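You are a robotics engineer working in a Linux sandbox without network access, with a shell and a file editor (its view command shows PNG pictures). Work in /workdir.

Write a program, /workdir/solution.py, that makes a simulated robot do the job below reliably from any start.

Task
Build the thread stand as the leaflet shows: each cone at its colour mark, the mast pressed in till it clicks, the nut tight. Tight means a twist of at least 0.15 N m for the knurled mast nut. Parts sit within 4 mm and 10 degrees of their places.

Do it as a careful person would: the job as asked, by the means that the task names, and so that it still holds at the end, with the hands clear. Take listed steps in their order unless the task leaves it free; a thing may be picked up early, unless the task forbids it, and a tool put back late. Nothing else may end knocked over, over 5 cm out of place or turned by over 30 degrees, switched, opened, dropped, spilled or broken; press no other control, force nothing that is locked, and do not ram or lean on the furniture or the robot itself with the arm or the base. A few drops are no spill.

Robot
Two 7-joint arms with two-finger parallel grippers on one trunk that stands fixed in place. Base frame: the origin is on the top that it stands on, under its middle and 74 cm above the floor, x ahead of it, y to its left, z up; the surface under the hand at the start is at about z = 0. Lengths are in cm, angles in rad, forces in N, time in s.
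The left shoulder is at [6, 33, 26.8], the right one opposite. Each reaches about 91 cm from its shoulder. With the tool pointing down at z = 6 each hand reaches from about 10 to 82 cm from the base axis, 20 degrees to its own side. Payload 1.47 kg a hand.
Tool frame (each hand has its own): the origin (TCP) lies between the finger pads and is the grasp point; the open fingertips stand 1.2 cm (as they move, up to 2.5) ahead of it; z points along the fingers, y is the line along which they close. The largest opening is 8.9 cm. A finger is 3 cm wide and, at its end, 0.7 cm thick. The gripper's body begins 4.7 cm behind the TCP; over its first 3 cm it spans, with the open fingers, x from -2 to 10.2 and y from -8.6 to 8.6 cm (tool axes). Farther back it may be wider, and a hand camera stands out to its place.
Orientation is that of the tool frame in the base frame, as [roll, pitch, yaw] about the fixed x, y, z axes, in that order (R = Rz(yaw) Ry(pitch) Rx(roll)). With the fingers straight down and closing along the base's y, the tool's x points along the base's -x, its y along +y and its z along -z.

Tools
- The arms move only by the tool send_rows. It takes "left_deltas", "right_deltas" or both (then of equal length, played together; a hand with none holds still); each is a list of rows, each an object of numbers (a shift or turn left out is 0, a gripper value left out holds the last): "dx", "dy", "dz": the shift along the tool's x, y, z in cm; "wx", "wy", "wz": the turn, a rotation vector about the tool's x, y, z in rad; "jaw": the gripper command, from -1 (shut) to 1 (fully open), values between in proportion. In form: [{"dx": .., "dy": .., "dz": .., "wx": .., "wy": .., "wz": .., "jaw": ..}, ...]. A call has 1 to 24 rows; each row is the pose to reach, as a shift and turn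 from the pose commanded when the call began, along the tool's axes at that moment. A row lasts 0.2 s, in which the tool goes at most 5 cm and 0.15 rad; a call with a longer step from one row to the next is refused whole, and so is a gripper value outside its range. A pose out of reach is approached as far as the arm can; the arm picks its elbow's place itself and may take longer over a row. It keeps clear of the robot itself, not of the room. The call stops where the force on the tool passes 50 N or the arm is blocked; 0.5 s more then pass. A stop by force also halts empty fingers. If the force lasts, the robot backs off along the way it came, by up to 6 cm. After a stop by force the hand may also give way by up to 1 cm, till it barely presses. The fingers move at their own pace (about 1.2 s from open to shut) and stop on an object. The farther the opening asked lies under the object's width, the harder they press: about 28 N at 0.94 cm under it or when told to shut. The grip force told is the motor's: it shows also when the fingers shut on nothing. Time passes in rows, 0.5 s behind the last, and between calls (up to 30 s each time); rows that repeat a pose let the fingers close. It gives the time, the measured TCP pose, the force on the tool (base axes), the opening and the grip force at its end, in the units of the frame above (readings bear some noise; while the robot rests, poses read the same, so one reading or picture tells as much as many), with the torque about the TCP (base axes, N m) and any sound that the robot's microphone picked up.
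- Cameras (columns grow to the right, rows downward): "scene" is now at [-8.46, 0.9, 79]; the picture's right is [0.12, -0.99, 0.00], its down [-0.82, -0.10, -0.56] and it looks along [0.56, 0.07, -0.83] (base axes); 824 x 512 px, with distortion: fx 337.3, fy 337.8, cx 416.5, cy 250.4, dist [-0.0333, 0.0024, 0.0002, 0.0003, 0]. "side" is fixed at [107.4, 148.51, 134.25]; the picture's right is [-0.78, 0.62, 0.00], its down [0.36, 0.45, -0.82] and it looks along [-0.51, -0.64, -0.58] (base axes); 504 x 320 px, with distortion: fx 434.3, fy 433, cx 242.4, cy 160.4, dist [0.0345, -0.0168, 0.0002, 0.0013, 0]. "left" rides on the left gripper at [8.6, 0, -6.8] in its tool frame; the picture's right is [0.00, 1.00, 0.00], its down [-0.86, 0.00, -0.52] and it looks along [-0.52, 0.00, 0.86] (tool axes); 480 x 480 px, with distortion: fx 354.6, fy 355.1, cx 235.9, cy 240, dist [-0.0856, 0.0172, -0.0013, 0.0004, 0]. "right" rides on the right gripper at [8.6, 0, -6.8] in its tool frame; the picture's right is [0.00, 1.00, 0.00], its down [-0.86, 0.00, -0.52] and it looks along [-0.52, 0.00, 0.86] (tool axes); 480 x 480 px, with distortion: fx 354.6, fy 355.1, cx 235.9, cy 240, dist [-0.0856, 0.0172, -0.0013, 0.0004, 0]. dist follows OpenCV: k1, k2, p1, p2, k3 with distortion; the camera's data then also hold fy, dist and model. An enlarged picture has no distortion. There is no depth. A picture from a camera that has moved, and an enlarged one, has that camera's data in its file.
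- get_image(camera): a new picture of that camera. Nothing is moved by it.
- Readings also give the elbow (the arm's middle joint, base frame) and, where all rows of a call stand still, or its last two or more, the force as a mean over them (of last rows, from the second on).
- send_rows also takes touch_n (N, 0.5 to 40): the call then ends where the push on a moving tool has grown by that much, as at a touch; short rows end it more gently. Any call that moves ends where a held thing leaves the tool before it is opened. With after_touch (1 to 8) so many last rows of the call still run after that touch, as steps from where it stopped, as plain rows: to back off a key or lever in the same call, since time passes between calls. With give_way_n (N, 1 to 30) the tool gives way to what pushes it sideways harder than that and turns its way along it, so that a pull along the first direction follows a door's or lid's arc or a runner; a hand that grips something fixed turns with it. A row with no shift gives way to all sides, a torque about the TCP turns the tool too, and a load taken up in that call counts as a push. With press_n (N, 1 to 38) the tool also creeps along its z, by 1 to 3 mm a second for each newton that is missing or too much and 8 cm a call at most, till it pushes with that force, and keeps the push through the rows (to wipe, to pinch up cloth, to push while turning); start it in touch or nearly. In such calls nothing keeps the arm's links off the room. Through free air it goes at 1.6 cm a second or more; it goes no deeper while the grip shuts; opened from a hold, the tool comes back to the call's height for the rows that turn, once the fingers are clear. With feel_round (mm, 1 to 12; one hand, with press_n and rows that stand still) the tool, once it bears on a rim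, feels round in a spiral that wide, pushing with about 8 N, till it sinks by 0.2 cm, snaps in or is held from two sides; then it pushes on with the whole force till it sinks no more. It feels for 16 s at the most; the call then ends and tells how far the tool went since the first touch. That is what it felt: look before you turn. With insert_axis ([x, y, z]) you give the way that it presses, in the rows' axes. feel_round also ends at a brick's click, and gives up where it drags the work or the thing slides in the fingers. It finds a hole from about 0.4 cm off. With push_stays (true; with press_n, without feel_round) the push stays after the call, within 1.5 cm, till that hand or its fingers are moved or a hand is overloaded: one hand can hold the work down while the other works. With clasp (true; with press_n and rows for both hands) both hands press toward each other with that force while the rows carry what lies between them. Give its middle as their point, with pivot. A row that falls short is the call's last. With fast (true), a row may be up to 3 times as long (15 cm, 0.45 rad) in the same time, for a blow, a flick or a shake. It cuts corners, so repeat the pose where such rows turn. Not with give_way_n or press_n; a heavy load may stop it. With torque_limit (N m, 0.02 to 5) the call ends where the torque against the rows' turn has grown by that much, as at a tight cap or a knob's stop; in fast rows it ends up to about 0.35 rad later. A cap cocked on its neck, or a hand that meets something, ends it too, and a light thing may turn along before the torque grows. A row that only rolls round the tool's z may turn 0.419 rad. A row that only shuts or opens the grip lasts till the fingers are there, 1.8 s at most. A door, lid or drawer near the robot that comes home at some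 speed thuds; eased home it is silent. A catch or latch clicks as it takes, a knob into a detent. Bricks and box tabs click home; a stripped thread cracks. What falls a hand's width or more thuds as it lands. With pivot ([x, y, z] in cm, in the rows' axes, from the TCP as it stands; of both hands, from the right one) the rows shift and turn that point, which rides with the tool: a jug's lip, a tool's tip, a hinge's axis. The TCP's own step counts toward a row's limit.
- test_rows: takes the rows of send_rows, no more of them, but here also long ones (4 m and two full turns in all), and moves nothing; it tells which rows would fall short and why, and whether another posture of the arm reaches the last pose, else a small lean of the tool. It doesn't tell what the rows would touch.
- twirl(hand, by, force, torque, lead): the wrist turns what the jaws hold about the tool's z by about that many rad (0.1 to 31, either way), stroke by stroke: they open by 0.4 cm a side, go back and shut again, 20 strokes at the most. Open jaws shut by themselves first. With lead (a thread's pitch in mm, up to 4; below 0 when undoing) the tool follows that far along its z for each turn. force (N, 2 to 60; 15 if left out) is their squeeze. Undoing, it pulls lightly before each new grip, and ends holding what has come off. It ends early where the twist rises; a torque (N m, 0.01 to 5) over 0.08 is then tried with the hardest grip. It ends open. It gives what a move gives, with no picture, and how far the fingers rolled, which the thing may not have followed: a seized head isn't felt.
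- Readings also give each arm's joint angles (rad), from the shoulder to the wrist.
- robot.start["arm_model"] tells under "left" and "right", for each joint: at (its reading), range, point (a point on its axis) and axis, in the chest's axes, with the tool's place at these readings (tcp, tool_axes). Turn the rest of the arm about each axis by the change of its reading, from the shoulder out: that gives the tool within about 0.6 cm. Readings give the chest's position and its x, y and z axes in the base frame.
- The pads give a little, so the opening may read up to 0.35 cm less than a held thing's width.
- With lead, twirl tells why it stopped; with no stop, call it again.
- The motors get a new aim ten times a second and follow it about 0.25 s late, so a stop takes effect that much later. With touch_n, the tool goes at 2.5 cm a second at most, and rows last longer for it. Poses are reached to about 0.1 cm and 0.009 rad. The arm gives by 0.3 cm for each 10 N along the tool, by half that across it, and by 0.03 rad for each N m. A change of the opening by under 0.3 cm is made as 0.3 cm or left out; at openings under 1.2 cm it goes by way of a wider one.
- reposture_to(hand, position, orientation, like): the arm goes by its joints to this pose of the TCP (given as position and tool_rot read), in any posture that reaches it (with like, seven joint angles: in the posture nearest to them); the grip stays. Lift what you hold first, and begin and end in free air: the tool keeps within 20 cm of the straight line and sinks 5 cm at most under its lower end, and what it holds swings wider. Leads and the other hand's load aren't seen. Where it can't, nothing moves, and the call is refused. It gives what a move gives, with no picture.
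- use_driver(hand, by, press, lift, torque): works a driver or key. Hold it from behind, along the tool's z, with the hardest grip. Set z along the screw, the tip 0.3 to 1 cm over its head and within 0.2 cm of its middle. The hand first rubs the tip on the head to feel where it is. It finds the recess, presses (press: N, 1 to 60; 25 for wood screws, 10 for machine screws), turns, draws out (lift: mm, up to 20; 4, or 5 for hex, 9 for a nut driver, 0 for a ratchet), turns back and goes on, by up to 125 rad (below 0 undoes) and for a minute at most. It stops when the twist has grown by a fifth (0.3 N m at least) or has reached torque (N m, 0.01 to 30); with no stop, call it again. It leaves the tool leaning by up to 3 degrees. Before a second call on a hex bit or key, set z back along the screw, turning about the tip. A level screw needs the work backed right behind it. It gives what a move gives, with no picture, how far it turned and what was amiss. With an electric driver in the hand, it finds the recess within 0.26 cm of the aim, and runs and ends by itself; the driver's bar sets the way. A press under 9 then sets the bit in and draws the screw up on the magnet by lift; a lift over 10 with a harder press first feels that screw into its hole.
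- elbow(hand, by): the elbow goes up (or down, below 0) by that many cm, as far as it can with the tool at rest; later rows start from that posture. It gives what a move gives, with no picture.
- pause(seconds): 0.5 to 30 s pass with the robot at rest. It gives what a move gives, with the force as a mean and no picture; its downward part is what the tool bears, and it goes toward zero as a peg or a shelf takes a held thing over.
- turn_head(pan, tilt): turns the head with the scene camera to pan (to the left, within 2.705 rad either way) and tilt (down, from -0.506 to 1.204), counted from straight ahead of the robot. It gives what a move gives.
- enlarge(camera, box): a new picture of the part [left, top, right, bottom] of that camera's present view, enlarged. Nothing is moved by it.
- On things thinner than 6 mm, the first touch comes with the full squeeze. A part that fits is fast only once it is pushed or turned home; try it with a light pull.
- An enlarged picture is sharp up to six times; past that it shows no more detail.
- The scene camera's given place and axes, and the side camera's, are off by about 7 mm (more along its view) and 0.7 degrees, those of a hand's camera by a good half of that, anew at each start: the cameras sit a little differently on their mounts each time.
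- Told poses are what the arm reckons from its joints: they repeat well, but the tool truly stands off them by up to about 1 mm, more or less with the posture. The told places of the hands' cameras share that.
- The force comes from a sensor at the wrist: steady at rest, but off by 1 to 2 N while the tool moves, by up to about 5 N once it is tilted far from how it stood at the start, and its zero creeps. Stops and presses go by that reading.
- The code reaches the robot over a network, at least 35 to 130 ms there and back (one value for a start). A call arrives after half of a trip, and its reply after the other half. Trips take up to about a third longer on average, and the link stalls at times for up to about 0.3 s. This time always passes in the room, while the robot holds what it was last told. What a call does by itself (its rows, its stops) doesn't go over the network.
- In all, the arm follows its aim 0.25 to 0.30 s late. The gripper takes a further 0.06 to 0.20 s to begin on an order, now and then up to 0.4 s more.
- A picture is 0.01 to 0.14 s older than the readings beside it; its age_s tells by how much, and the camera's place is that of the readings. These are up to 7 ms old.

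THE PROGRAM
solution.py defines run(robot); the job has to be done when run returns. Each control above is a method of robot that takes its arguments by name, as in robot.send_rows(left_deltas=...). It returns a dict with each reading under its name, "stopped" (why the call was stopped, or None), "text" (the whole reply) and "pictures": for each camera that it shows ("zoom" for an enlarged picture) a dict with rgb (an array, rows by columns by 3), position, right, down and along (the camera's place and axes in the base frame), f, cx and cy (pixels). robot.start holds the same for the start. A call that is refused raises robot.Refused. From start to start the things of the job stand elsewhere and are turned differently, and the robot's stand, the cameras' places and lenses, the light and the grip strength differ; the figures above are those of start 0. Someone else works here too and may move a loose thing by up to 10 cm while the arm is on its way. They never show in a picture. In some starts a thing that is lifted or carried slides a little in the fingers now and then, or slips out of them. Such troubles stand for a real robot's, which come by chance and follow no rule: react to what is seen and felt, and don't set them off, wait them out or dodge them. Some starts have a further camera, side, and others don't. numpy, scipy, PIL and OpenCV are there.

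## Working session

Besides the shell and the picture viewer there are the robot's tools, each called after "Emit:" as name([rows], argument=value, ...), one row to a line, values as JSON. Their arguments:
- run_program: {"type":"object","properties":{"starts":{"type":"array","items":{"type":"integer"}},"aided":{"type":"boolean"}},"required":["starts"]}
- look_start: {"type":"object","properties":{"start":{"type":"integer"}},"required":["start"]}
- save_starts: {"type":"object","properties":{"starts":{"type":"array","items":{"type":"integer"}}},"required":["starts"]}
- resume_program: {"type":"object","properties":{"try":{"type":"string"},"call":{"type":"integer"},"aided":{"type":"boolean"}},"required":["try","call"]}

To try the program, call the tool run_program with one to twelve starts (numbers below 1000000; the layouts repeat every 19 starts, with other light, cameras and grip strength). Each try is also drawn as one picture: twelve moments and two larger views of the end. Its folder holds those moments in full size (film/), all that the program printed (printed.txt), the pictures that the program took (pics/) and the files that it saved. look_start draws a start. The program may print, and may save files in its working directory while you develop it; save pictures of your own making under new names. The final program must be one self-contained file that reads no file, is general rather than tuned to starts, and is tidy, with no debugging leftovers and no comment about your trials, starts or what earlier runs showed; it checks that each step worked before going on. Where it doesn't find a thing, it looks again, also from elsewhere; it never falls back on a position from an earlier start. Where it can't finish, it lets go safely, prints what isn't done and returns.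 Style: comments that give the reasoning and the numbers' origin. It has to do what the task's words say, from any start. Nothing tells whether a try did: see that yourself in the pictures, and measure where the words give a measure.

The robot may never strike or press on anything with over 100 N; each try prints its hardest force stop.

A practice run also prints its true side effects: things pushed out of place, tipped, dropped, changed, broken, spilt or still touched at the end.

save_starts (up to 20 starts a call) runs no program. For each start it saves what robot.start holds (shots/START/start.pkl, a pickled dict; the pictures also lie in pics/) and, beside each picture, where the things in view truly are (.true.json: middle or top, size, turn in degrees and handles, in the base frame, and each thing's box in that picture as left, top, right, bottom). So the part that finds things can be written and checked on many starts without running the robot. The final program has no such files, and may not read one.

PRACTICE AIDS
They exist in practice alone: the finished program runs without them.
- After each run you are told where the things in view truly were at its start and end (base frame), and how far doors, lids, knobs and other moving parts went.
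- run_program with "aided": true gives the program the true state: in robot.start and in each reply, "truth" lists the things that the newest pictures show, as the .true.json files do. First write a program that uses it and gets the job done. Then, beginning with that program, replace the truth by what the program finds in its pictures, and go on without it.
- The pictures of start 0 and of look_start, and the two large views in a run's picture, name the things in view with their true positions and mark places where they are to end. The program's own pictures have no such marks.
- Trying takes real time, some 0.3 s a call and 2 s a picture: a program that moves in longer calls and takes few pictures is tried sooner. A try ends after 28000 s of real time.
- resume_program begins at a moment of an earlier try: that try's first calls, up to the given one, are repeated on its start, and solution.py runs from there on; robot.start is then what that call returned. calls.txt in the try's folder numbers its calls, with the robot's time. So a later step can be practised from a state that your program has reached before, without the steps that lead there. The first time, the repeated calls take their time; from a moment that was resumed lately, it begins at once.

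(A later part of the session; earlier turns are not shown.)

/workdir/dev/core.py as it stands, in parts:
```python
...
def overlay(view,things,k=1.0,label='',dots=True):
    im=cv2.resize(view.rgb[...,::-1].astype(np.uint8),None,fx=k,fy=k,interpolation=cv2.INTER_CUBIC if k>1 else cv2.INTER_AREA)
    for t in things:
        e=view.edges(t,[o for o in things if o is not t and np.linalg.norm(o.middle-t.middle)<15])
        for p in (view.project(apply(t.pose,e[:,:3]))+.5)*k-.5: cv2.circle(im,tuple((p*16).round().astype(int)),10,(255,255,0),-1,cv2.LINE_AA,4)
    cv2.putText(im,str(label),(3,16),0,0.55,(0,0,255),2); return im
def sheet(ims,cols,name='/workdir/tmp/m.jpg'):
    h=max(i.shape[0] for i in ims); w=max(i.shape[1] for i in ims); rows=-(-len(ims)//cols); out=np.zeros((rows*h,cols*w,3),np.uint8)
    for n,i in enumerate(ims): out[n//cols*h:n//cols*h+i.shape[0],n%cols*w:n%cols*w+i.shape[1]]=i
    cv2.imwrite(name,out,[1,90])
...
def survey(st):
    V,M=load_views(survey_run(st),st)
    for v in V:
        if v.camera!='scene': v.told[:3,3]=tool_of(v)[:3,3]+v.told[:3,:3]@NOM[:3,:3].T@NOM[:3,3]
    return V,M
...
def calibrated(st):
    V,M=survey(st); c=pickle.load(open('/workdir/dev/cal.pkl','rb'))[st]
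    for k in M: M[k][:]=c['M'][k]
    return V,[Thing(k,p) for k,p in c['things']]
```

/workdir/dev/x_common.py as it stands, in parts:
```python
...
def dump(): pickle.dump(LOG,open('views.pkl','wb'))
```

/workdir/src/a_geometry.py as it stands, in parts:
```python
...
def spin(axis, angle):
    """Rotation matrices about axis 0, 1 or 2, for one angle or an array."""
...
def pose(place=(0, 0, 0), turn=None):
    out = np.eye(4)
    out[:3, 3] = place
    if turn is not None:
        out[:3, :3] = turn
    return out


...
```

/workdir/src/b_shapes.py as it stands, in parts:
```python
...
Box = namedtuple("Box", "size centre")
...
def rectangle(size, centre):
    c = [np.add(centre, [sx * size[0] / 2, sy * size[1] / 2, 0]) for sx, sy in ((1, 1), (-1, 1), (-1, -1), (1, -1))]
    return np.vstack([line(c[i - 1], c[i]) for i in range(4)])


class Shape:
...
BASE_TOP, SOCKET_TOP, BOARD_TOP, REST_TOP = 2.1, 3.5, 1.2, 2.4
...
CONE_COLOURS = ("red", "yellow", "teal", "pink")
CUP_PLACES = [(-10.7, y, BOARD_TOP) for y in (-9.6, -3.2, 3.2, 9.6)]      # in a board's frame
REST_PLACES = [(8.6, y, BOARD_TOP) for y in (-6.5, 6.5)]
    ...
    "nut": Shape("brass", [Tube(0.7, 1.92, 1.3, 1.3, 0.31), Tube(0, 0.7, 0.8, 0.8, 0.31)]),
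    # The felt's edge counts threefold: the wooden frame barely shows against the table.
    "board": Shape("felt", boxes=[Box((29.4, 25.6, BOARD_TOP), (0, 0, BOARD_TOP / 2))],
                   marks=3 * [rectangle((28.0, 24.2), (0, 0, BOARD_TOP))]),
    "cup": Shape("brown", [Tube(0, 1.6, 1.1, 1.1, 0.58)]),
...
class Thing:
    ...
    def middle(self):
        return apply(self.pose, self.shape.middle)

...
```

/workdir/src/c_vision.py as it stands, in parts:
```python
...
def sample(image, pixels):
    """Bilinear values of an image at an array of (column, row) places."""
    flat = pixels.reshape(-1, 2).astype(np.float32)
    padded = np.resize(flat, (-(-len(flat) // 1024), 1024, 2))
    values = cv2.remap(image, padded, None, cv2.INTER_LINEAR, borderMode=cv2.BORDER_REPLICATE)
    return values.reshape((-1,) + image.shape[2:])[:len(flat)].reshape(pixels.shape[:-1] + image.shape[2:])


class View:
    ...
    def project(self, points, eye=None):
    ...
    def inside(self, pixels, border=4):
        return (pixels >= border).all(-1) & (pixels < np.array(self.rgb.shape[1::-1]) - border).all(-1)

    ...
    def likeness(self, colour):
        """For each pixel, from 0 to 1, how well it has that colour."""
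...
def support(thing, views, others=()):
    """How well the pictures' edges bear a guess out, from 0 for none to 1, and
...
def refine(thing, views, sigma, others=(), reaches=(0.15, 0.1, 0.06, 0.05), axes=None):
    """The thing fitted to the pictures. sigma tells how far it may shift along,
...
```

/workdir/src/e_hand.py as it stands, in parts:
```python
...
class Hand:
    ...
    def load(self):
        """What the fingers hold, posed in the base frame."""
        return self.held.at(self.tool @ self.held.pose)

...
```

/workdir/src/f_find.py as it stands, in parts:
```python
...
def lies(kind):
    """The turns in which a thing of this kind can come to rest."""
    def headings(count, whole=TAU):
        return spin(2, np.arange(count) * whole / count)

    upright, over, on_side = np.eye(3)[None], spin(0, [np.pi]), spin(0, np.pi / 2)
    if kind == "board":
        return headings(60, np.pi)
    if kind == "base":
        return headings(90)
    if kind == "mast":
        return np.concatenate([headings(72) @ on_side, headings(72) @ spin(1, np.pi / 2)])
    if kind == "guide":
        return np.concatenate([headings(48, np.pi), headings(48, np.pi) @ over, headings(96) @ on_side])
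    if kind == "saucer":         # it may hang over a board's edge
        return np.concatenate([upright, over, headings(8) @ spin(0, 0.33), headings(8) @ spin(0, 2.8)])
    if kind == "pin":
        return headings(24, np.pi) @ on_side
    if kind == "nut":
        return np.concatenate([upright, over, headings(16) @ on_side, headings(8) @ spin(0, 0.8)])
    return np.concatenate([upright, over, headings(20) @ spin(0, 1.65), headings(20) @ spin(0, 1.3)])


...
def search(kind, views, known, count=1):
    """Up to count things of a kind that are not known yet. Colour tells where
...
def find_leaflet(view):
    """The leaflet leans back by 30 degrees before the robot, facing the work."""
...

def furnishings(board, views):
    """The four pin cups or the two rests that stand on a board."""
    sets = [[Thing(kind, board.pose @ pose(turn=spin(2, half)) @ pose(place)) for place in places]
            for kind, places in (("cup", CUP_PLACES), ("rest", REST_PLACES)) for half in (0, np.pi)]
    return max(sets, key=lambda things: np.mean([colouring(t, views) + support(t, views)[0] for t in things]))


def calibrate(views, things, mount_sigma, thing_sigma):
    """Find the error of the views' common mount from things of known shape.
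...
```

```bash
cd /workdir; cat dev/core.py dev/t_find.py dev/x_survey.py dev/x_common.py dev/build.py
```

```text
import glob,pickle,time,json,sys,os
for _f in sorted(glob.glob('/workdir/src/*.py')): exec(compile(open(_f).read(),_f,'exec'))
np.set_printoptions(precision=2,suppress=True,linewidth=170)
def overlay(view,things,k=1.0,label='',dots=True):
    im=cv2.resize(view.rgb[...,::-1].astype(np.uint8),None,fx=k,fy=k,interpolation=cv2.INTER_CUBIC if k>1 else cv2.INTER_AREA)
    for t in things:
        e=view.edges(t,[o for o in things if o is not t and np.linalg.norm(o.middle-t.middle)<15])
        for p in (view.project(apply(t.pose,e[:,:3]))+.5)*k-.5: cv2.circle(im,tuple((p*16).round().astype(int)),10,(255,255,0),-1,cv2.LINE_AA,4)
    cv2.putText(im,str(label),(3,16),0,0.55,(0,0,255),2); return im
def sheet(ims,cols,name='/workdir/tmp/m.jpg'):
    h=max(i.shape[0] for i in ims); w=max(i.shape[1] for i in ims); rows=-(-len(ims)//cols); out=np.zeros((rows*h,cols*w,3),np.uint8)
    for n,i in enumerate(ims): out[n//cols*h:n//cols*h+i.shape[0],n%cols*w:n%cols*w+i.shape[1]]=i
    cv2.imwrite(name,out,[1,90])
def start(st): return pickle.load(open(f'/workdir/shots/{st}/start.pkl','rb'))
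def truth(st): return json.load(open(f'/workdir/shots/{st%19}/pics/000_scene.true.json'))['things']
class FakeRobot:
    """kinematic stand-in for planning tests"""
    class Refused(Exception): pass
    def __init__(s,st): s.start=start(st); s.state=dict(s.start); s.n=0
    def reposture_to(s,hand,position,orientation,like):
        s.n+=1; s.state=dict(s.state); s.state.update({hand+'_position':position,hand+'_tool_rot':orientation,hand+'_joint angles':like,'stopped':None}); return s.state
    def pause(s,seconds): return s.state
def find_leaflet_dev(view):
    c=[slide(Thing('leaflet', pose((27,0,.3), spin(2,yaw)@spin(2,np.pi/2)@spin(0,-0.53))),view,9) for yaw in np.arange(-.24,.241,.02)]
    t=max(c,key=lambda t:support(t,[view])[0]); return refine(t,[view],[1,1,0,0,0,.03],reaches=(.6,.4,.3))
def rundir(run,st): return f'/workdir/runs/{run:03d}_start{st}'
def load_views(run,st):
    log=pickle.load(open(rundir(run,st)+'/views.pkl','rb')); mounts={c:np.zeros(6) for c in ('scene','left','right')}; out=[]
    for e in log:
        p=dict(e['picture']); p['rgb']=cv2.imdecode(p['rgb'],1)
        v=View(p,mounts[e['camera']],[],e['balls']); v.camera,v.tag,v.last=e['camera'],e['tag'],e['last']; out.append(v)
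    return out,mounts
def tool_of(v,name=None):
    n=name or v.camera; return pose(v.last[n+'_position'],Rotation.from_euler('xyz',v.last[n+'_tool_rot']).as_matrix())
def survey_run(st): return 7 if st in (0,9) else 8 if st<=10 else 9
NOM=pose((8.65,0,-6.73),spin(1,-np.arcsin(.5164))@spin(2,np.pi/2))
def survey(st):
    V,M=load_views(survey_run(st),st)
    for v in V:
        if v.camera!='scene': v.told[:3,3]=tool_of(v)[:3,3]+v.told[:3,:3]@NOM[:3,:3].T@NOM[:3,3]
    return V,M
def crop(view,things,centre,half,size=400,label='',dots=True):
    c=view.project(np.array(centre,float)); h=half*view.scale(np.array(centre,float)); k=size/(2*h)
    A=np.array([[k,0,size/2-k*c[0]],[0,k,size/2-k*c[1]]]); im=cv2.warpAffine(view.rgb[...,::-1].astype(np.uint8),A,(size,size),flags=cv2.INTER_CUBIC)
    for t in things:
        e=view.edges(t,[o for o in things if o is not t and np.linalg.norm(o.middle-t.middle)<15])
        for p in view.project(apply(t.pose,e[:,:3]))@A[:,:2].T+A[:,2]: cv2.circle(im,tuple((p*16).round().astype(int)),12,(255,255,0),-1,cv2.LINE_AA,4)
    cv2.putText(im,str(label),(3,16),0,0.55,(0,0,255),2); return im
KIND={'thread stand base':'base','spool pin':'pin','white cone saucer':'saucer','black cone holder':'holder','red thread cone':'red','yellow thread cone':'yellow','teal thread cone':'teal'}
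def calibrated(st):
    V,M=survey(st); c=pickle.load(open('/workdir/dev/cal.pkl','rb'))[st]
    for k in M: M[k][:]=c['M'][k]
    return V,[Thing(k,p) for k,p in c['things']]
exec(open('/workdir/dev/core.py').read())
def compare(things,st):
    out=[]
    for o in truth(st):
        k=KIND[o['name']]; c=[t for t in things if t.kind==k]
        if not c: out.append(f'NO {k}'); continue
        t=min(c,key=lambda t:np.linalg.norm(t.middle-o['centre'])); d=np.linalg.norm(t.middle-o['centre']); tilt=np.degrees(angle_between(t.axis,UP))
        if d>0.3 or abs(tilt-o['tilt'])>6: out.append(f"{k}@{o['centre']} d={t.middle-o['centre']} tilt {tilt:.0f}/{o['tilt']}")
    return out
def do(st):
    V,M=survey(st); t0=time.time(); tm=[]
    leaf=find_leaflet(V[0])
    for v in V: v.blockers=[leaf]
    S=[v for v in V if v.tag=='scene']
    base=search('base',S,[])[0]; boards=search('board',S,[base],2); tm.append(time.time()-t0)
    B=[v for v in V if v.tag=='board']; B=[B[i] for i in (0,1,3,4)]
    for cam in ('left','right'):
        b=calibrate([v for v in V if v.camera==cam and v.tag=='cal'],[base],[.4,.4,.4,.008,.008,.008],[1.5,1.5,.1,.002,.002,.05])
    base=b; nb=[]
    for bd in boards:
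        vs=[v for v in B if support(bd,[v])[1]>.4]; nb.append(refine(slide(bd,vs[0],3),vs,[1,1,0,0,0,.03],reaches=(.5,.3,.15,.1)))
    calibrate(S,[base]+nb,[.7,.7,1,.012,.012,.012],[1e-3]*6); tm.append(time.time()-t0)
    W=S+B; known=[leaf,base]+nb
    for bd in nb: known+=furnishings(bd,W)
    for c in [t for t in known if t.kind=='cup']: known.append(refine(Thing('pin',c.pose),W,[.1,.1,0,.02,.02,0],[c]))
    for k,n in (('red',1),('yellow',1),('teal',1),('pink',1),('saucer',4),('holder',4),('guide',1),('mast',1),('nut',1)):
        f=search(k,W,known,n); known+=f; tm.append(time.time()-t0)
        if len(f)<n: print(st,'MISSING',k,n-len(f))
    sup={}
    for t in known[1:]: sup.setdefault(t.kind,[]).append(support(t,W,hiders(t,known))[0])
    nut=[t for t in known if t.kind=='nut']
    print(st,compare(known,st),'t%.0f'%tm[-1],' '.join('%s%.0f'%(k[:3],100*min(x)) for k,x in sup.items()),'nut',[(n.middle.round(1),n.axis[2].round(2)) for n in nut],flush=True)
    if len(sys.argv)<3: print(np.diff(tm,prepend=0))
    pickle.dump(dict(M=M,things=[(t.kind,t.pose) for t in known]),open(f'/workdir/tmp/found{st}.pkl','wb'))
    return W,known
if __name__=='__main__':
    for st in map(int,sys.argv[1:]): W,known=do(st)
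    if len(sys.argv)<3: sheet([overlay(v,known[1:],0.95) for v in (W[0],W[2],W[3],W[5])],2)
def find_leaflet_dev(view):
    c=[slide(Thing('leaflet', pose((27,0,.3), spin(2,yaw)@spin(2,np.pi/2)@spin(0,-0.53))),view,9) for yaw in np.arange(-.24,.241,.02)]
    t=max(c,key=lambda t:support(t,[view])[0]); return refine(t,[view],[1,1,0,0,0,.03],reaches=(.6,.4,.3))
LOGF=open('log.txt','w',buffering=1)
def run(robot):
    rig=Rig(robot); record(rig)
    plain=rig.call
    def call(name,**k):
        t=rig.last['time_s']; q0=rig.last.get(k.get('hand','')+'_joint angles'); r=plain(name,**k)
        if name=='reposture_to':
            h=k['hand']; print(file=LOGF,*('  rep',h,'dt %.1f dq %.2f qerr %.3f perr %.2f'%(r['time_s']-t,abs(np.array(q0)-k['like']).max(),abs(np.array(r[h+'_joint angles'])-k['like']).max(),np.linalg.norm(np.array(r[h+'_position'])-k['position'])),r['stopped'] or ''))
        return r
    rig.call=call
    try:
        tr=robot.start['truth']
        rig.tag='start'
        v=rig.view('scene',robot.start['pictures']['scene'],rig.scene_mount); rig.things.append(find_leaflet_dev(v))
        rig.things.append(Thing('area',pose((50,0,0)),Shape(boxes=[Box((44,130,11),(0,0,5.5))])))
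        for h in rig.hands: h.limit_shoulder()
        for h in rig.hands: h.park()
        rig.tag='scene'
        for y in (40,0,-40):
            rig.look('scene',rig.scene_mount,np.array([[x,y+dy,z] for x in (27,70) for dy in (-28,28) for z in (0,8)]))
        b=np.array([t for t in tr if 'base' in t['name']][0]['centre'])
        for h in rig.hands:
            key='thread cone' if h.name=='left' else 'pin'
            ys=[t['centre'][1] for t in tr if key in t['name']]
            y=np.median(ys) if ys else (38 if h.name=='left' else -30)
            rig.tag='board'; vs=[]
            for x,d in ((47,38),(42,32),(52,32)):
                h.view_from(np.array([x,y-(3 if h.name=='left' else 0),1.5]),d,vs); vs.append(h.look())
            rig.tag='cal'; vs=[]
            for d in (35,25,35,25,29):
                h.view_from(b,d,vs); vs.append(h.look(b+np.array([[x,y,0] for x in (-11,11) for y in (-11,11)])))
            h.park()
    finally:
        dump()
import pickle, time
np.set_printoptions(precision=2,suppress=True,linewidth=170)
LOG=[]
def record(rig):
    plain=rig.view
    def view(camera,picture,mount):
        v=plain(camera,picture,mount)
        p=dict(picture); p['rgb']=cv2.imencode('.png',np.asarray(p['rgb'],np.uint8))[1]
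        LOG.append(dict(camera=camera,picture=p,balls=v.balls,last={k:x for k,x in rig.last.items() if k not in ('pictures','arm_model','text')},tag=getattr(rig,'tag','')))
        return v
    rig.view=view
def dump(): pickle.dump(LOG,open('views.pkl','wb'))
import glob,sys
# usage: build.py [dev/experiment.py ...]  -> solution.py
parts=[open(f).read() for f in sorted(glob.glob('/workdir/src/*.py'))]+['\n\n'+open(f).read() for f in sys.argv[1:]]
open('/workdir/solution.py','w').write(''.join(parts))
compile(''.join(parts),'solution.py','exec')
print(sum(p.count('\n') for p in parts),'lines')
```

```bash
cd /workdir; cat > tmp/a.py <<'E'
exec(open('/workdir/dev/core.py').read())
V,T=calibrated(1)
print([(v.camera,v.tag,v.rgb.shape) for v in V])
print([(t.kind,t.middle) for t in T])
S=[v for v in V if v.tag=='scene']; B=[v for v in V if v.tag=='board']
sheet([overlay(v,[],0.9) for v in S+[V[0]]],2,'tmp/m.jpg')
sheet([overlay(v,[],1) for v in B],3,'tmp/m2.jpg')
E
OMP_NUM_THREADS=1 python3 tmp/a.py; cat dev/bundle.py dev/t_base.py
```

```text
[('scene', 'start', (512, 824, 3)), ('scene', 'scene', (511, 824, 3)), ('scene', 'scene', (511, 824, 3)), ('scene', 'scene', (511, 824, 3)), ('left', 'board', (480, 480, 3)), ('left', 'board', (480, 480, 3)), ('left', 'board', (480, 480, 3)), ('left', 'cal', (480, 480, 3)), ('left', 'cal', (480, 480, 3)), ('left', 'cal', (480, 480, 3)), ('left', 'cal', (480, 480, 3)), ('left', 'cal', (480, 480, 3)), ('right', 'board', (480, 480, 3)), ('right', 'board', (480, 480, 3)), ('right', 'board', (480, 480, 3)), ('right', 'cal', (480, 480, 3)), ('right', 'cal', (480, 480, 3)), ('right', 'cal', (480, 480, 3)), ('right', 'cal', (480, 480, 3)), ('right', 'cal', (480, 480, 3))]
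[('base', array([52.69,  1.91,  1.78])), ('pin', array([ 36.8, -37.4,   5.7])), ('saucer', array([ 58.3, -38.5,   1.8])), ('red', array([35.5, 38.9,  5.3])), ('pin', array([ 36.5, -31. ,   5.7])), ('saucer', array([ 56.8, -29.7,   1.8])), ('yellow', array([39.7, 23.8,  5.3])), ('pin', array([ 36.2, -24.6,   5.7])), ('holder', array([ 41.5, -25. ,   2.9])), ('teal', array([43.5, 46.2,  5.3])), ('pin', array([ 36. , -18.2,   5.7])), ('saucer', array([ 45.2, -16.7,   1.8])), ('holder', array([ 33.6, -35.1,   2.9]))]
# dev-only: adjust shape parameters over many sightings
exec(open('/workdir/dev/core.py').read())
def all_edges(shape,eye):
    h=shape.hides; d=shape.distance
    shape.hides=lambda p,e,m: np.zeros(len(p),bool); shape.distance=lambda p: np.ones(len(p))
    e=shape.edges(eye); del shape.hides, shape.distance
    ok=shape.distance(e[:,:3])>-0.01; ok[ok]=~shape.hides(e[ok,:3],eye,-0.012)
    return e,ok
def bundle(make,P,blocks,rounds=3,reach=0.08,fixed=()):
    """blocks: dict(views, pose, sigma(6 pose + 6 mount), others); updates P and blocks"""
    names=[n for n in P if n not in fixed]
    for r in range(rounds):
        S=make(**P); Sd=[make(**{**P,n:P[n]+1e-4}) for n in names]; H=np.eye(len(names))/0.3**2; g=np.zeros(len(names)); keep=[]; res=[]
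        for b in blocks:
            vs=b['views']; nv=len(vs); sig=np.r_[b['sigma'],np.tile(b.get('vsig',[.03,.03,.03]),nv)]+1e-9
            off=b.setdefault('off',np.zeros((nv,3))); x0=b.setdefault('x',np.zeros(6)); Js=[];Jl=[];ms=[];ws=[]
            for k,v in enumerate(vs):
                T=shifted(b['pose'],off[k]); fr=pose(apply(T,S.middle)); own=inverse(fr)@T; eye=undo(T,v.eye[:3,3])
                e,ok=all_edges(S,eye); ok[ok]=v.shows(apply(T,e[ok,:3]),b.get('others',()))
                if ok.sum()<8: continue
                at,n=v.outline(T,e[ok]); f,w=v.nearest_edges(at,n,max(2,reach*v.scale(fr[:3,3])))
                m=lambda pts,T=T,E=None:((v.project(apply(T,pts),E)-f)*n).sum(1)
                m0=m(e[ok,:3]); cols=[]
                for s in Sd:
                    e2=all_edges(s,eye)[0]; cols.append((m(e2[ok,:3])-m0)/1e-4 if len(e2)==len(e) else 0*m0)
                Js.append(np.stack(cols,1)); L=np.zeros((len(m0),len(sig)))
                for i in range(6):
                    d=twist(1e-4*np.eye(6)[i]); L[:,i]=(m(e[ok,:3],fr@d@own)-m0)/1e-4; L[:,6+i]=(m(e[ok,:3],T,v.eye@d)-m0)/1e-4
                L[:,12+3*k:15+3*k]=L[:,:3]; Jl.append(L); ms.append(m0); ws.append(w/(0.4**2+m0**2)/8)
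            if not ms: continue
            Js,Jl,m0,w=np.vstack(Js),np.vstack(Jl),np.concatenate(ms),np.concatenate(ws); res.append(np.median(abs(m0[w>0])))
            cur=np.r_[x0,vs[0].mount*(b['sigma'][6]>0),off.ravel()]
            A=Jl.T@(w[:,None]*Jl)+np.diag(1/sig**2); B=Jl.T@(w[:,None]*Js); c=Jl.T@(w*m0)+cur/sig**2; Ai=np.linalg.inv(A)
            H+=Js.T@(w[:,None]*Js)-B.T@Ai@B; g+=Js.T@(w*m0)-B.T@Ai@c; keep.append((b,Ai,B,c))
        d=-np.linalg.solve(H,g)
        for n,x in zip(names,d): P[n]+=x
        for b,Ai,B,c in keep:
            x=-Ai@(c+B@d); fr=pose(apply(b['pose'],S.middle)); b['pose']=fr@twist(x[:6])@inverse(fr)@b['pose']; b['x']+=x[:6]; b['views'][0].mount+=x[6:12]; b['off']+=x[12:].reshape(-1,3)
    print('median miss px',np.round(np.mean(res),3),' '.join(f'{n}={P[n]:.3f}({s*1000:.0f})' for n,s in zip(names,np.sqrt(np.diag(np.linalg.inv(H))))))
exec(open('/workdir/dev/bundle.py').read())
src=open('/workdir/dev/t_cal.py').read(); exec(src[src.index('def calibrate'):src.index("if __name__")])
np.set_printoptions(precision=3)
def make(L,W,zb,sx,sy,sz,ry,rr,rz,mx,my,mY,mz,ox,oy,s1,s2):
    ST=(-s2,-s1,s1,s2)
    return Shape(boxes=[Box((L,W,2-zb),(0,0,1+zb/2),''),Box((sx,sy,sz-2),(0,ry,1+sz/2),'')],marks=[circle(rr,(x,ry,rz)) for x in ST]+[rectangle((mx,my),(x,mY,mz)) for x in ST]+[rectangle((ox,oy),(0,ry,sz))])
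P=dict(L=29,W=9,zb=0,sx=3.24,sy=2.44,sz=3.5,ry=.5,rr=.86,rz=2.0,mx=3.2,my=1.4,mY=-3.4,mz=2.0,ox=2.14,oy=1.34,s1=4.7,s2=11)
blocks=[]
for st in range(0,19,2):
    V,M=survey(st); b=truth(st)[0]
    base=Thing('base',pose((*b['centre'][:2],0),spin(2,np.radians(b['yaw']))))
    for cam in ('left','right'):
        vs=[v for v in V if v.camera==cam and v.tag=='cal']; t=calibrate(base,vs,M[cam])
        for v in vs: v.fields={}
        blocks.append(dict(views=vs,pose=t.pose,sigma=[1,1,.1,.003,.003,.05,.4,.4,.4,.008,.008,.008],st=st,cam=cam))
bundle(make,P,blocks,3,fixed=('s2',)); bundle(make,P,blocks,2,fixed=('s2',))
for b in blocks: print(b['st'],b['cam'][0],b['views'][0].mount,b['pose'][:3,3]-[*truth(b['st'])[0]['centre'][:2],0],'tilt(base)',b['pose'][2,:2],'yaw',round(np.degrees(np.arctan2(b['pose'][1,0],b['pose'][0,0])),2),'off',np.abs(b['off']).max(0))
```

View /workdir/tmp/m.jpg

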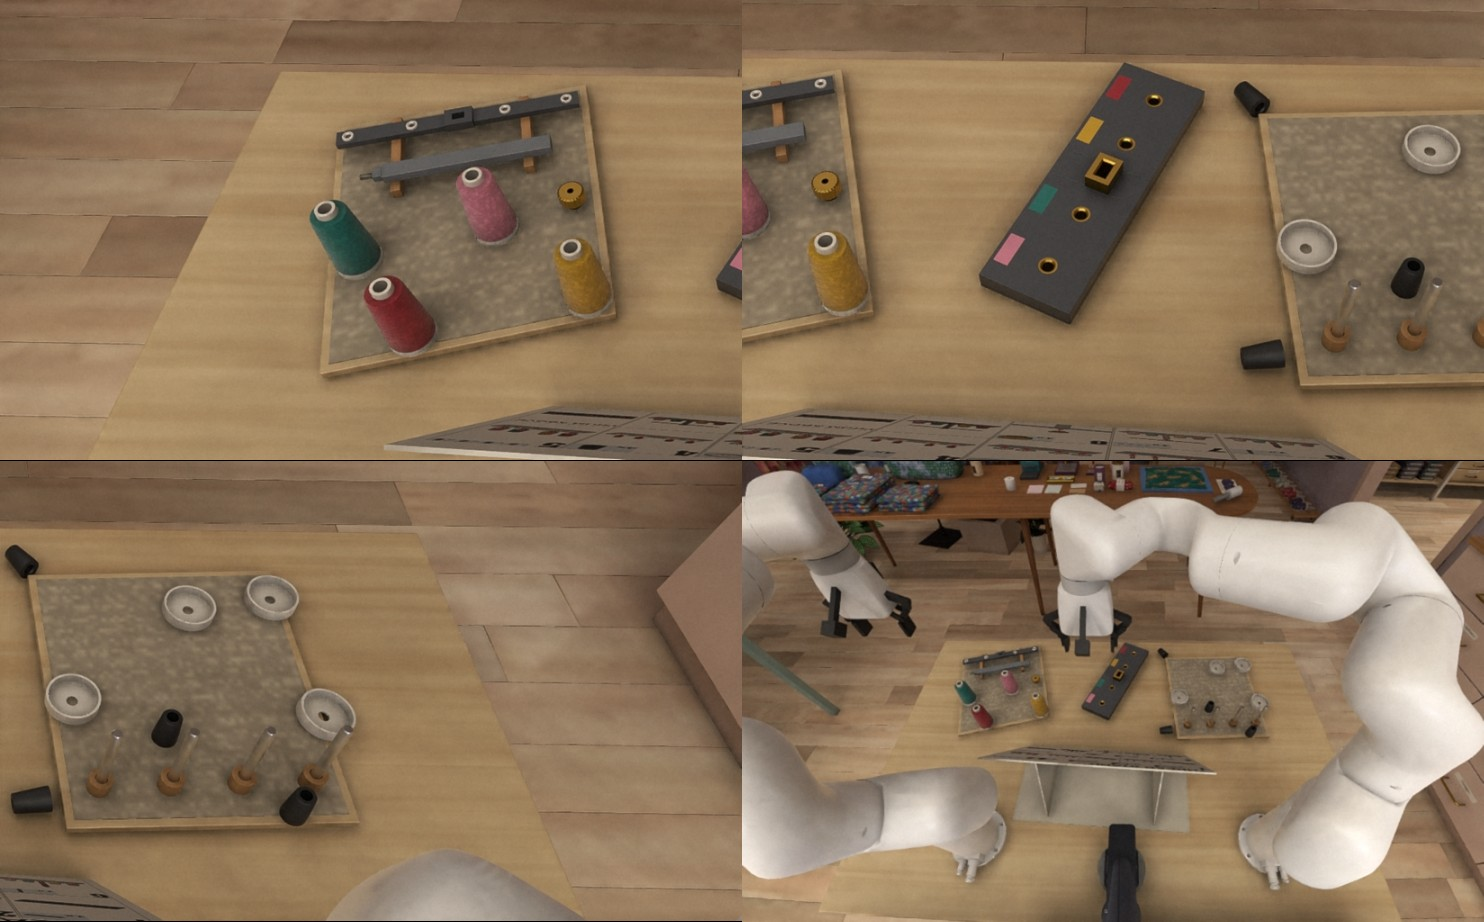

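View /workdir/tmp/m2.jpg

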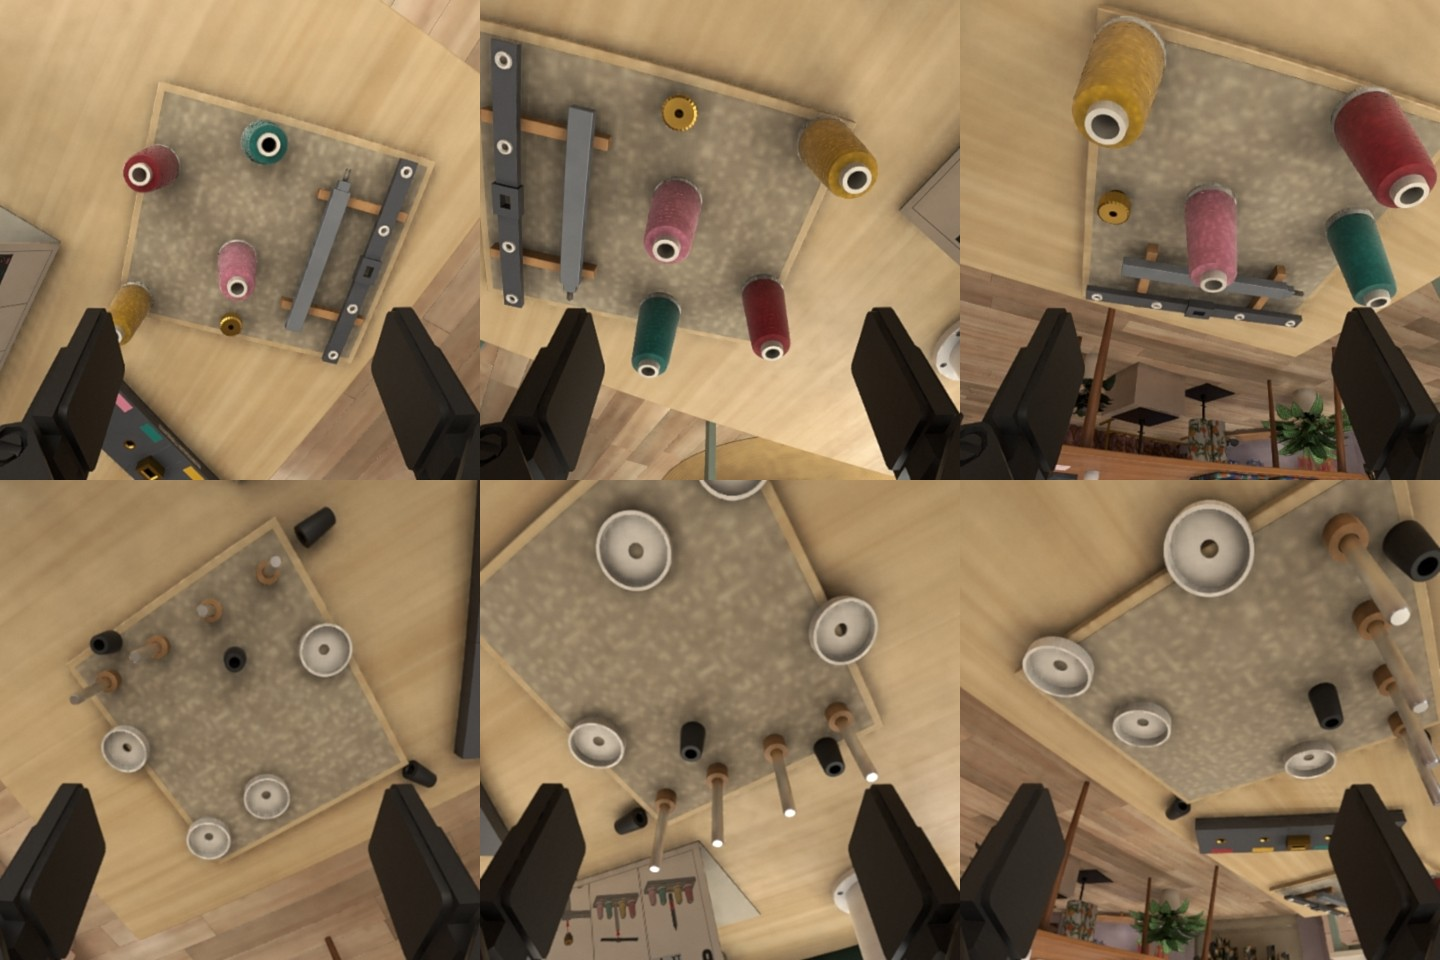

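```bash
cd /workdir; cat > tmp/a.py <<'E'
exec(open('/workdir/dev/core.py').read())
ims=[]
for st in (1,6,9,13,16,18):
    V,T=calibrated(st)
    S=[v for v in V if v.tag=='scene']; B=[v for v in V if v.tag=='board']
    for v in (S[0],S[2],B[0],B[4]):
        m=v.likeness('felt'); im=cv2.resize((m*255).astype(np.uint8),None,fx=240/m.shape[0],fy=240/m.shape[0],interpolation=cv2.INTER_AREA); ims.append(np.dstack([im]*3))
sheet(ims,4)
E
OMP_NUM_THREADS=1 python3 tmp/a.py
```

```text
(no output)
```

View /workdir/tmp/m.jpg

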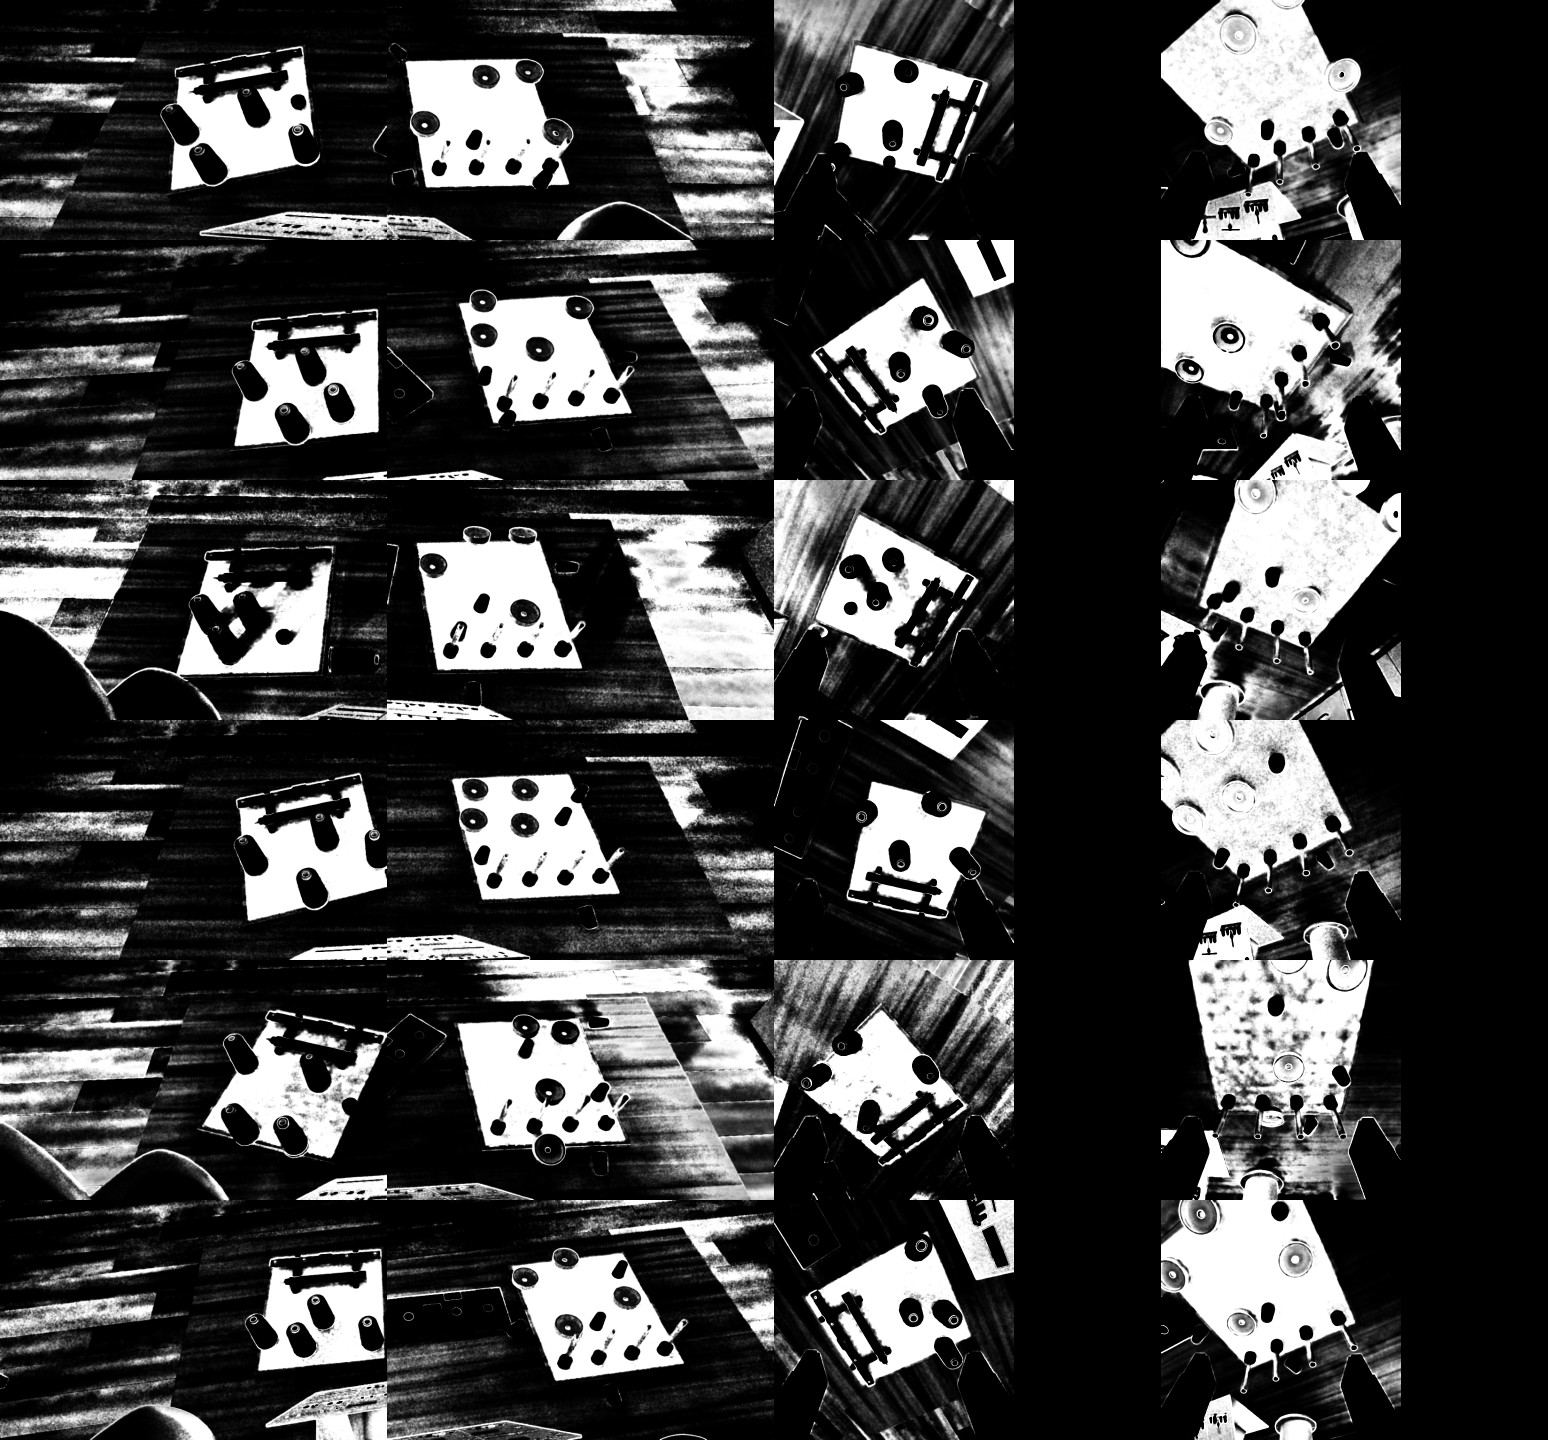

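```bash
cd /workdir; python3 - <<'E'
import re
s=open('src/f_find.py').read()
s=s.replace('''    if kind == "board":
        return headings(60, np.pi)
''','')
s=s.replace('''def furnishings(board, views):''','''def find_board(views, side):
    """The board on the left (side 1) or right (-1). Its frame barely shows
    against the table, so it is found by the rim of its felt, in a plan of the
    table drawn from the pictures."""
    cell = 0.2
    places = np.stack(np.meshgrid(np.arange(*TABLE[0], cell), side * np.arange(-8, TABLE[1][1], cell), BOARD_TOP), -1)
    flat, felt, count = places.reshape(-1, 3), 0, 1e-3
    for view in views:
        seen = view.inside(view.project(flat))
        felt, count = felt + seen * sample(view.likeness("felt"), view.project(flat)), count + seen
    plan = (felt / count).reshape(places.shape[:2]).astype(np.float32)
    around = np.stack(np.meshgrid(cell * np.arange(-100, 101), side * cell * np.arange(-100, 101), 0), -1)[:, :, 0]
    guesses = []
    for turn in spin(2, np.arange(120) * np.pi / 120):
        beyond = (abs(around @ turn)[..., :2] - np.divide(FELT, 2)).max(-1)
        rim = -beyond * np.exp(-(beyond / 0.5) ** 2)
        score = cv2.filter2D(plan, -1, (2 * rim / abs(rim).sum()).astype(np.float32), borderType=cv2.BORDER_CONSTANT)
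        guesses.append((score.max(), Thing("board", pose(flat[score.argmax()] * [1, 1, 0], turn))))
    score, board = max(guesses, key=lambda guess: guess[0])
    return refine(board, views, [0.2, 0.2, 0, 0, 0, 0.02], reaches=(0.25, 0.2, 0.15)) if score > 0.2 else None


def furnishings(board, views):''')
open('src/f_find.py','w').write(s)
s=open('src/b_shapes.py').read()
s=s.replace('''    # The felt's edge counts threefold: the wooden frame barely shows against the table.
    "board": Shape("felt", boxes=[Box((29.4, 25.6, BOARD_TOP), (0, 0, BOARD_TOP / 2))],
                   marks=3 * [rectangle((28.0, 24.2), (0, 0, BOARD_TOP))]),''','''    "board": Shape("felt", boxes=[Box((29.4, 25.6, BOARD_TOP), (0, 0, BOARD_TOP / 2))],
                   marks=[rectangle(FELT, (0, 0, BOARD_TOP))]),''')
s=s.replace('''CUP_PLACES =''','''FELT = (28.0, 24.2)            # the lining of a board
CUP_PLACES =''')
open('src/b_shapes.py','w').write(s)
E
cat > tmp/a.py <<'E'
exec(open('/workdir/dev/core.py').read())
ims=[]
for st in map(int,sys.argv[1:]):
    V,M=survey(st); t0=time.time()
    leaf=find_leaflet(V[0])
    for v in V: v.blockers=[leaf]
    S=[v for v in V if v.tag=='scene']
    base=search('base',S,[])[0]
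    for cam in ('left','right'):
        b=calibrate([v for v in V if v.camera==cam and v.tag=='cal'],[base],[.4,.4,.4,.008,.008,.008],[1.5,1.5,.1,.002,.002,.05])
    calibrate(S,[b],[.7,.7,1,.012,.012,.012],[1e-3]*6); t1=time.time(); o=[]; bs=[]
    for cam,side in (('left',1),('right',-1)):
        B=[v for v in V if v.tag=='board' and v.camera==cam]
        r=find_board(S,side); f=find_board(B,side); bs.append(f)
        if r is None or f is None: o.append(f'NONE {r} {f}'); continue
        o.append(f"{f.middle[:2]} yaw {np.degrees(np.arctan2(f.pose[1,0],f.pose[0,0])):.1f} d {(r.middle-f.middle)[:2]} sup {support(f,B)[0]:.2f}")
    print(st,*o,'t %.1f %.1f'%(t1-t0,time.time()-t1),flush=True)
    pickle.dump(dict(M=M,things=[(t.kind,t.pose) for t in [leaf,b]+bs if t]),open(f'/workdir/tmp/boards{st}.pkl','wb'))
E
export OMP_NUM_THREADS=1; python3 tmp/a.py 0 1 2 3 4 5 6 7 8 9 > tmp/o1 2>&1 & python3 tmp/a.py 10 11 12 13 14 15 16 17 18 > tmp/o2 2>&1; wait; cat tmp/o1 tmp/o2
```

```text
0 [46.46 43.91] yaw 1.5 d [-2.11  1.68] sup 0.54 [ 48.46 -17.68] yaw 5.8 d [-0.45  0.28] sup 0.59 t 5.7 5.6
1 [49.5  37.54] yaw 14.7 d [0.65 0.05] sup 0.44 [ 47.33 -27.39] yaw 2.3 d [-0.19  0.13] sup 0.46 t 4.1 5.4
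2 [49.85 25.91] yaw 8.7 d [-2.04  1.68] sup 0.64 [ 49.5  -37.36] yaw 1.4 d [-0.18  0.11] sup 0.36 t 3.9 6.4
3 [48.84 35.96] yaw 1.6 d [-2.36  1.78] sup 0.42 [ 46.7  -29.21] yaw 4.9 d [-0.07 -0.04] sup 0.53 t 3.9 5.1
4 [48.64 25.81] yaw 2.6 d [-2.51  1.7 ] sup 0.49 [ 48.25 -39.36] yaw 1.9 d [-0.09  0.28] sup 0.59 t 4.5 5.5
5 [48.31 33.86] yaw 0.1 d [0.44 0.16] sup 0.57 [ 49.21 -28.99] yaw 175.2 d [-0.1   0.13] sup 0.55 t 3.7 5.3
6 [47.28 25.9 ] yaw 2.8 d [0.21 0.04] sup 0.44 [ 50.47 -37.78] yaw 1.9 d [-0.14 -0.08] sup 0.41 t 4.9 6.8
7 [46.32 47.03] yaw 7.3 d [ 0.35 -0.15] sup 0.47 [ 48.13 -19.56] yaw 0.3 d [0.02 0.15] sup 0.54 t 6.2 5.4
8 [47.42 23.06] yaw 174.2 d [ 0.4  -0.03] sup 0.52 [ 49.64 -36.66] yaw 3.1 d [-0.42  0.1 ] sup 0.47 t 3.9 6.9
9 [47.99 34.31] yaw 2.9 d [ 0.5  -0.19] sup 0.55 [ 47.43 -29.63] yaw 2.2 d [-0.04  0.02] sup 0.61 t 5.8 7.3
10 [49.7  45.85] yaw 170.1 d [-0.22 -0.25] sup 0.49 [ 46.97 -16.94] yaw 3.7 d [-0.15  0.22] sup 0.46 t 5.9 6.7
11 [47.04 44.27] yaw 169.8 d [-1.63  2.13] sup 0.53 [ 49.02 -17.44] yaw 0.1 d [0.33 0.13] sup 0.58 t 4.9 5.7
12 [50.34 33.38] yaw 171.1 d [ 0.5  -0.29] sup 0.49 [ 50.35 -28.45] yaw 0.4 d [0.17 0.08] sup 0.54 t 4.7 5.3
13 [48.9  25.59] yaw 15.3 d [-3.33 -0.84] sup 0.44 [ 50.42 -37.32] yaw 2.8 d [0.01 0.25] sup 0.55 t 3.6 5.3
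14 [48.04 47.31] yaw 8.9 d [-12.04 -41.47] sup 0.54 [ 46.88 -16.34] yaw 171.8 d [0.06 0.02] sup 0.47 t 4.3 5.2
15 [48.49 31.62] yaw 172.5 d [-1.8  2. ] sup 0.59 [ 48.73 -27.95] yaw 0.1 d [-0.24  0.05] sup 0.48 t 4.0 7.0
16 [44.35 28.2 ] yaw 163.1 d [ 3.27 -1.26] sup 0.26 [ 48.77 -38.  ] yaw -0.4 d [0.08 0.08] sup 0.52 t 5.2 7.0
17 [48.67 24.04] yaw 0.9 d [ 0.03 -0.09] sup 0.50 [ 46.89 -36.66] yaw 177.1 d [0.18 0.05] sup 0.50 t 5.1 7.4
18 [45.26 17.05] yaw 87.5 d [-0.26 -0.13] sup 0.41 [ 48.24 -48.03] yaw 0.1 d [0.03 0.13] sup 0.54 t 4.6 6.6
```

```bash
cd /workdir; python3 - <<'E'
s=open('src/f_find.py').read()
s=s.replace('''    for turn in spin(2, np.arange(120) * np.pi / 120):
        beyond = (abs(around @ turn)[..., :2] - np.divide(FELT, 2)).max(-1)
        rim = -beyond * np.exp(-(beyond / 0.5) ** 2)
        score = cv2.filter2D(plan, -1, (2 * rim / abs(rim).sum()).astype(np.float32), borderType=cv2.BORDER_CONSTANT)
''','''    for turn in spin(2, np.arange(-0.8, 0.8, 0.025)):
        beyond = (abs(around @ turn)[..., :2] - np.divide(FELT, 2)).max(-1)
        rims = [-beyond * np.exp(-(beyond / width) ** 2) for width in (0.5, 2.5)]
        pattern = sum(rim / abs(rim).sum() for rim in rims) + 0.5 * (beyond < 0) / (beyond < 0).sum()
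        score = cv2.filter2D(plan, -1, pattern.astype(np.float32), borderType=cv2.BORDER_CONSTANT)
''').replace("if score > 0.2 else None","if score > 0.4 else None")
open('src/f_find.py','w').write(s)
E
export OMP_NUM_THREADS=1; python3 tmp/a.py 0 1 2 3 4 5 6 7 8 9 > tmp/o1 2>&1 & python3 tmp/a.py 10 11 12 13 14 15 16 17 18 > tmp/o2 2>&1; wait; cat tmp/o1 tmp/o2
cat > tmp/b.py <<'E'
exec(open('/workdir/dev/core.py').read())
ims=[]
for st in (0,2,13,14,16,18):
    V,M=survey(st); c=pickle.load(open(f'/workdir/tmp/boards{st}.pkl','rb'))
    for k in M: M[k][:]=c['M'][k]
    T=[Thing(k,p) for k,p in c['things']][1:]
    B=[v for v in V if v.tag=='board']
    ims+=[overlay(B[0],T,0.9,st)]
sheet(ims,3)
E
python3 tmp/b.py
```

```text
0 [46.46 43.91] yaw 1.5 d [ 0.4  -0.16] sup 0.54 [ 48.48 -17.69] yaw 5.8 d [-0.46  0.29] sup 0.60 t 5.5 4.2
1 [49.4  37.52] yaw 14.1 d [-0.84 -0.34] sup 0.46 [ 47.34 -27.36] yaw 2.3 d [-0.2  0.1] sup 0.45 t 4.8 4.3
2 [49.85 25.91] yaw 8.7 d [0.61 0.17] sup 0.64 [ 49.5  -37.36] yaw 1.4 d [-0.19  0.1 ] sup 0.36 t 3.8 3.5
3 [48.86 35.97] yaw 1.6 d [-0.07 -0.02] sup 0.43 [ 46.68 -29.21] yaw 4.9 d [-0.1   0.04] sup 0.54 t 5.0 3.8
4 [48.64 25.81] yaw 2.6 d [ 0.11 -0.04] sup 0.49 [ 48.21 -39.37] yaw 2.2 d [-0.04  0.21] sup 0.60 t 5.9 3.9
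5 [48.31 33.86] yaw 0.1 d [ 0.4  -0.06] sup 0.57 [ 49.23 -28.86] yaw -5.1 d [ 0.11 -0.02] sup 0.50 t 5.4 4.2
6 [47.28 25.9 ] yaw 2.8 d [-2.84 -0.12] sup 0.44 [ 50.45 -37.78] yaw 1.9 d [-0.13 -0.08] sup 0.42 t 3.9 3.2
7 [46.32 47.03] yaw 7.3 d [-1.23 -0.31] sup 0.47 [ 48.13 -19.56] yaw 0.3 d [0.02 0.15] sup 0.54 t 4.7 3.9
8 [47.42 23.05] yaw -5.7 d [ 0.31 -0.06] sup 0.52 [ 49.49 -36.57] yaw 4.2 d [-0.25  0.01] sup 0.49 t 4.3 4.3
9 [38.   33.98] yaw 1.7 d [9.67 0.24] sup 0.22 [ 47.44 -29.63] yaw 2.2 d [ 0.12 -0.03] sup 0.61 t 5.6 4.8
10 [49.36 45.95] yaw -9.8 d [ 0.16 -0.35] sup 0.50 [ 46.97 -16.94] yaw 3.8 d [-0.16  0.2 ] sup 0.45 t 5.7 4.2
11 [47.03 44.27] yaw -10.1 d [ 0.36 -0.15] sup 0.53 [ 49.02 -17.44] yaw 0.1 d [0.33 0.13] sup 0.58 t 4.9 3.5
12 [50.16 33.43] yaw -8.7 d [ 0.67 -0.34] sup 0.58 [ 50.35 -28.45] yaw 0.4 d [0.16 0.06] sup 0.54 t 4.0 3.3
13 [48.88 25.59] yaw 15.5 d [0.25 0.04] sup 0.43 [ 50.45 -37.35] yaw 2.6 d [-0.25  0.25] sup 0.54 t 4.9 4.2
14 [48.04 47.31] yaw 8.9 d [-0.81 -0.15] sup 0.54 [ 46.85 -16.29] yaw -8.4 d [ 0.07 -0.07] sup 0.47 t 6.0 4.5
15 [48.5  31.63] yaw -7.4 d [ 0.17 -0.08] sup 0.60 [ 48.73 -27.95] yaw 0.1 d [-0.24  0.05] sup 0.48 t 5.0 4.6
16 [48.38 27.02] yaw -17.5 d [-3.73  0.91] sup 0.25 [ 48.76 -38.  ] yaw -0.4 d [-0.19  0.05] sup 0.52 t 4.0 3.1
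17 [48.67 24.04] yaw 0.9 d [-0.09 -0.1 ] sup 0.50 [ 46.88 -36.65] yaw -2.9 d [0.14 0.21] sup 0.50 t 4.0 3.5
18 [47.09 15.23] yaw -2.5 d [ 0.31 -0.28] sup 0.56 [ 48.24 -48.03] yaw 0.1 d [-0.01  0.14] sup 0.54 t 5.6 4.1
```

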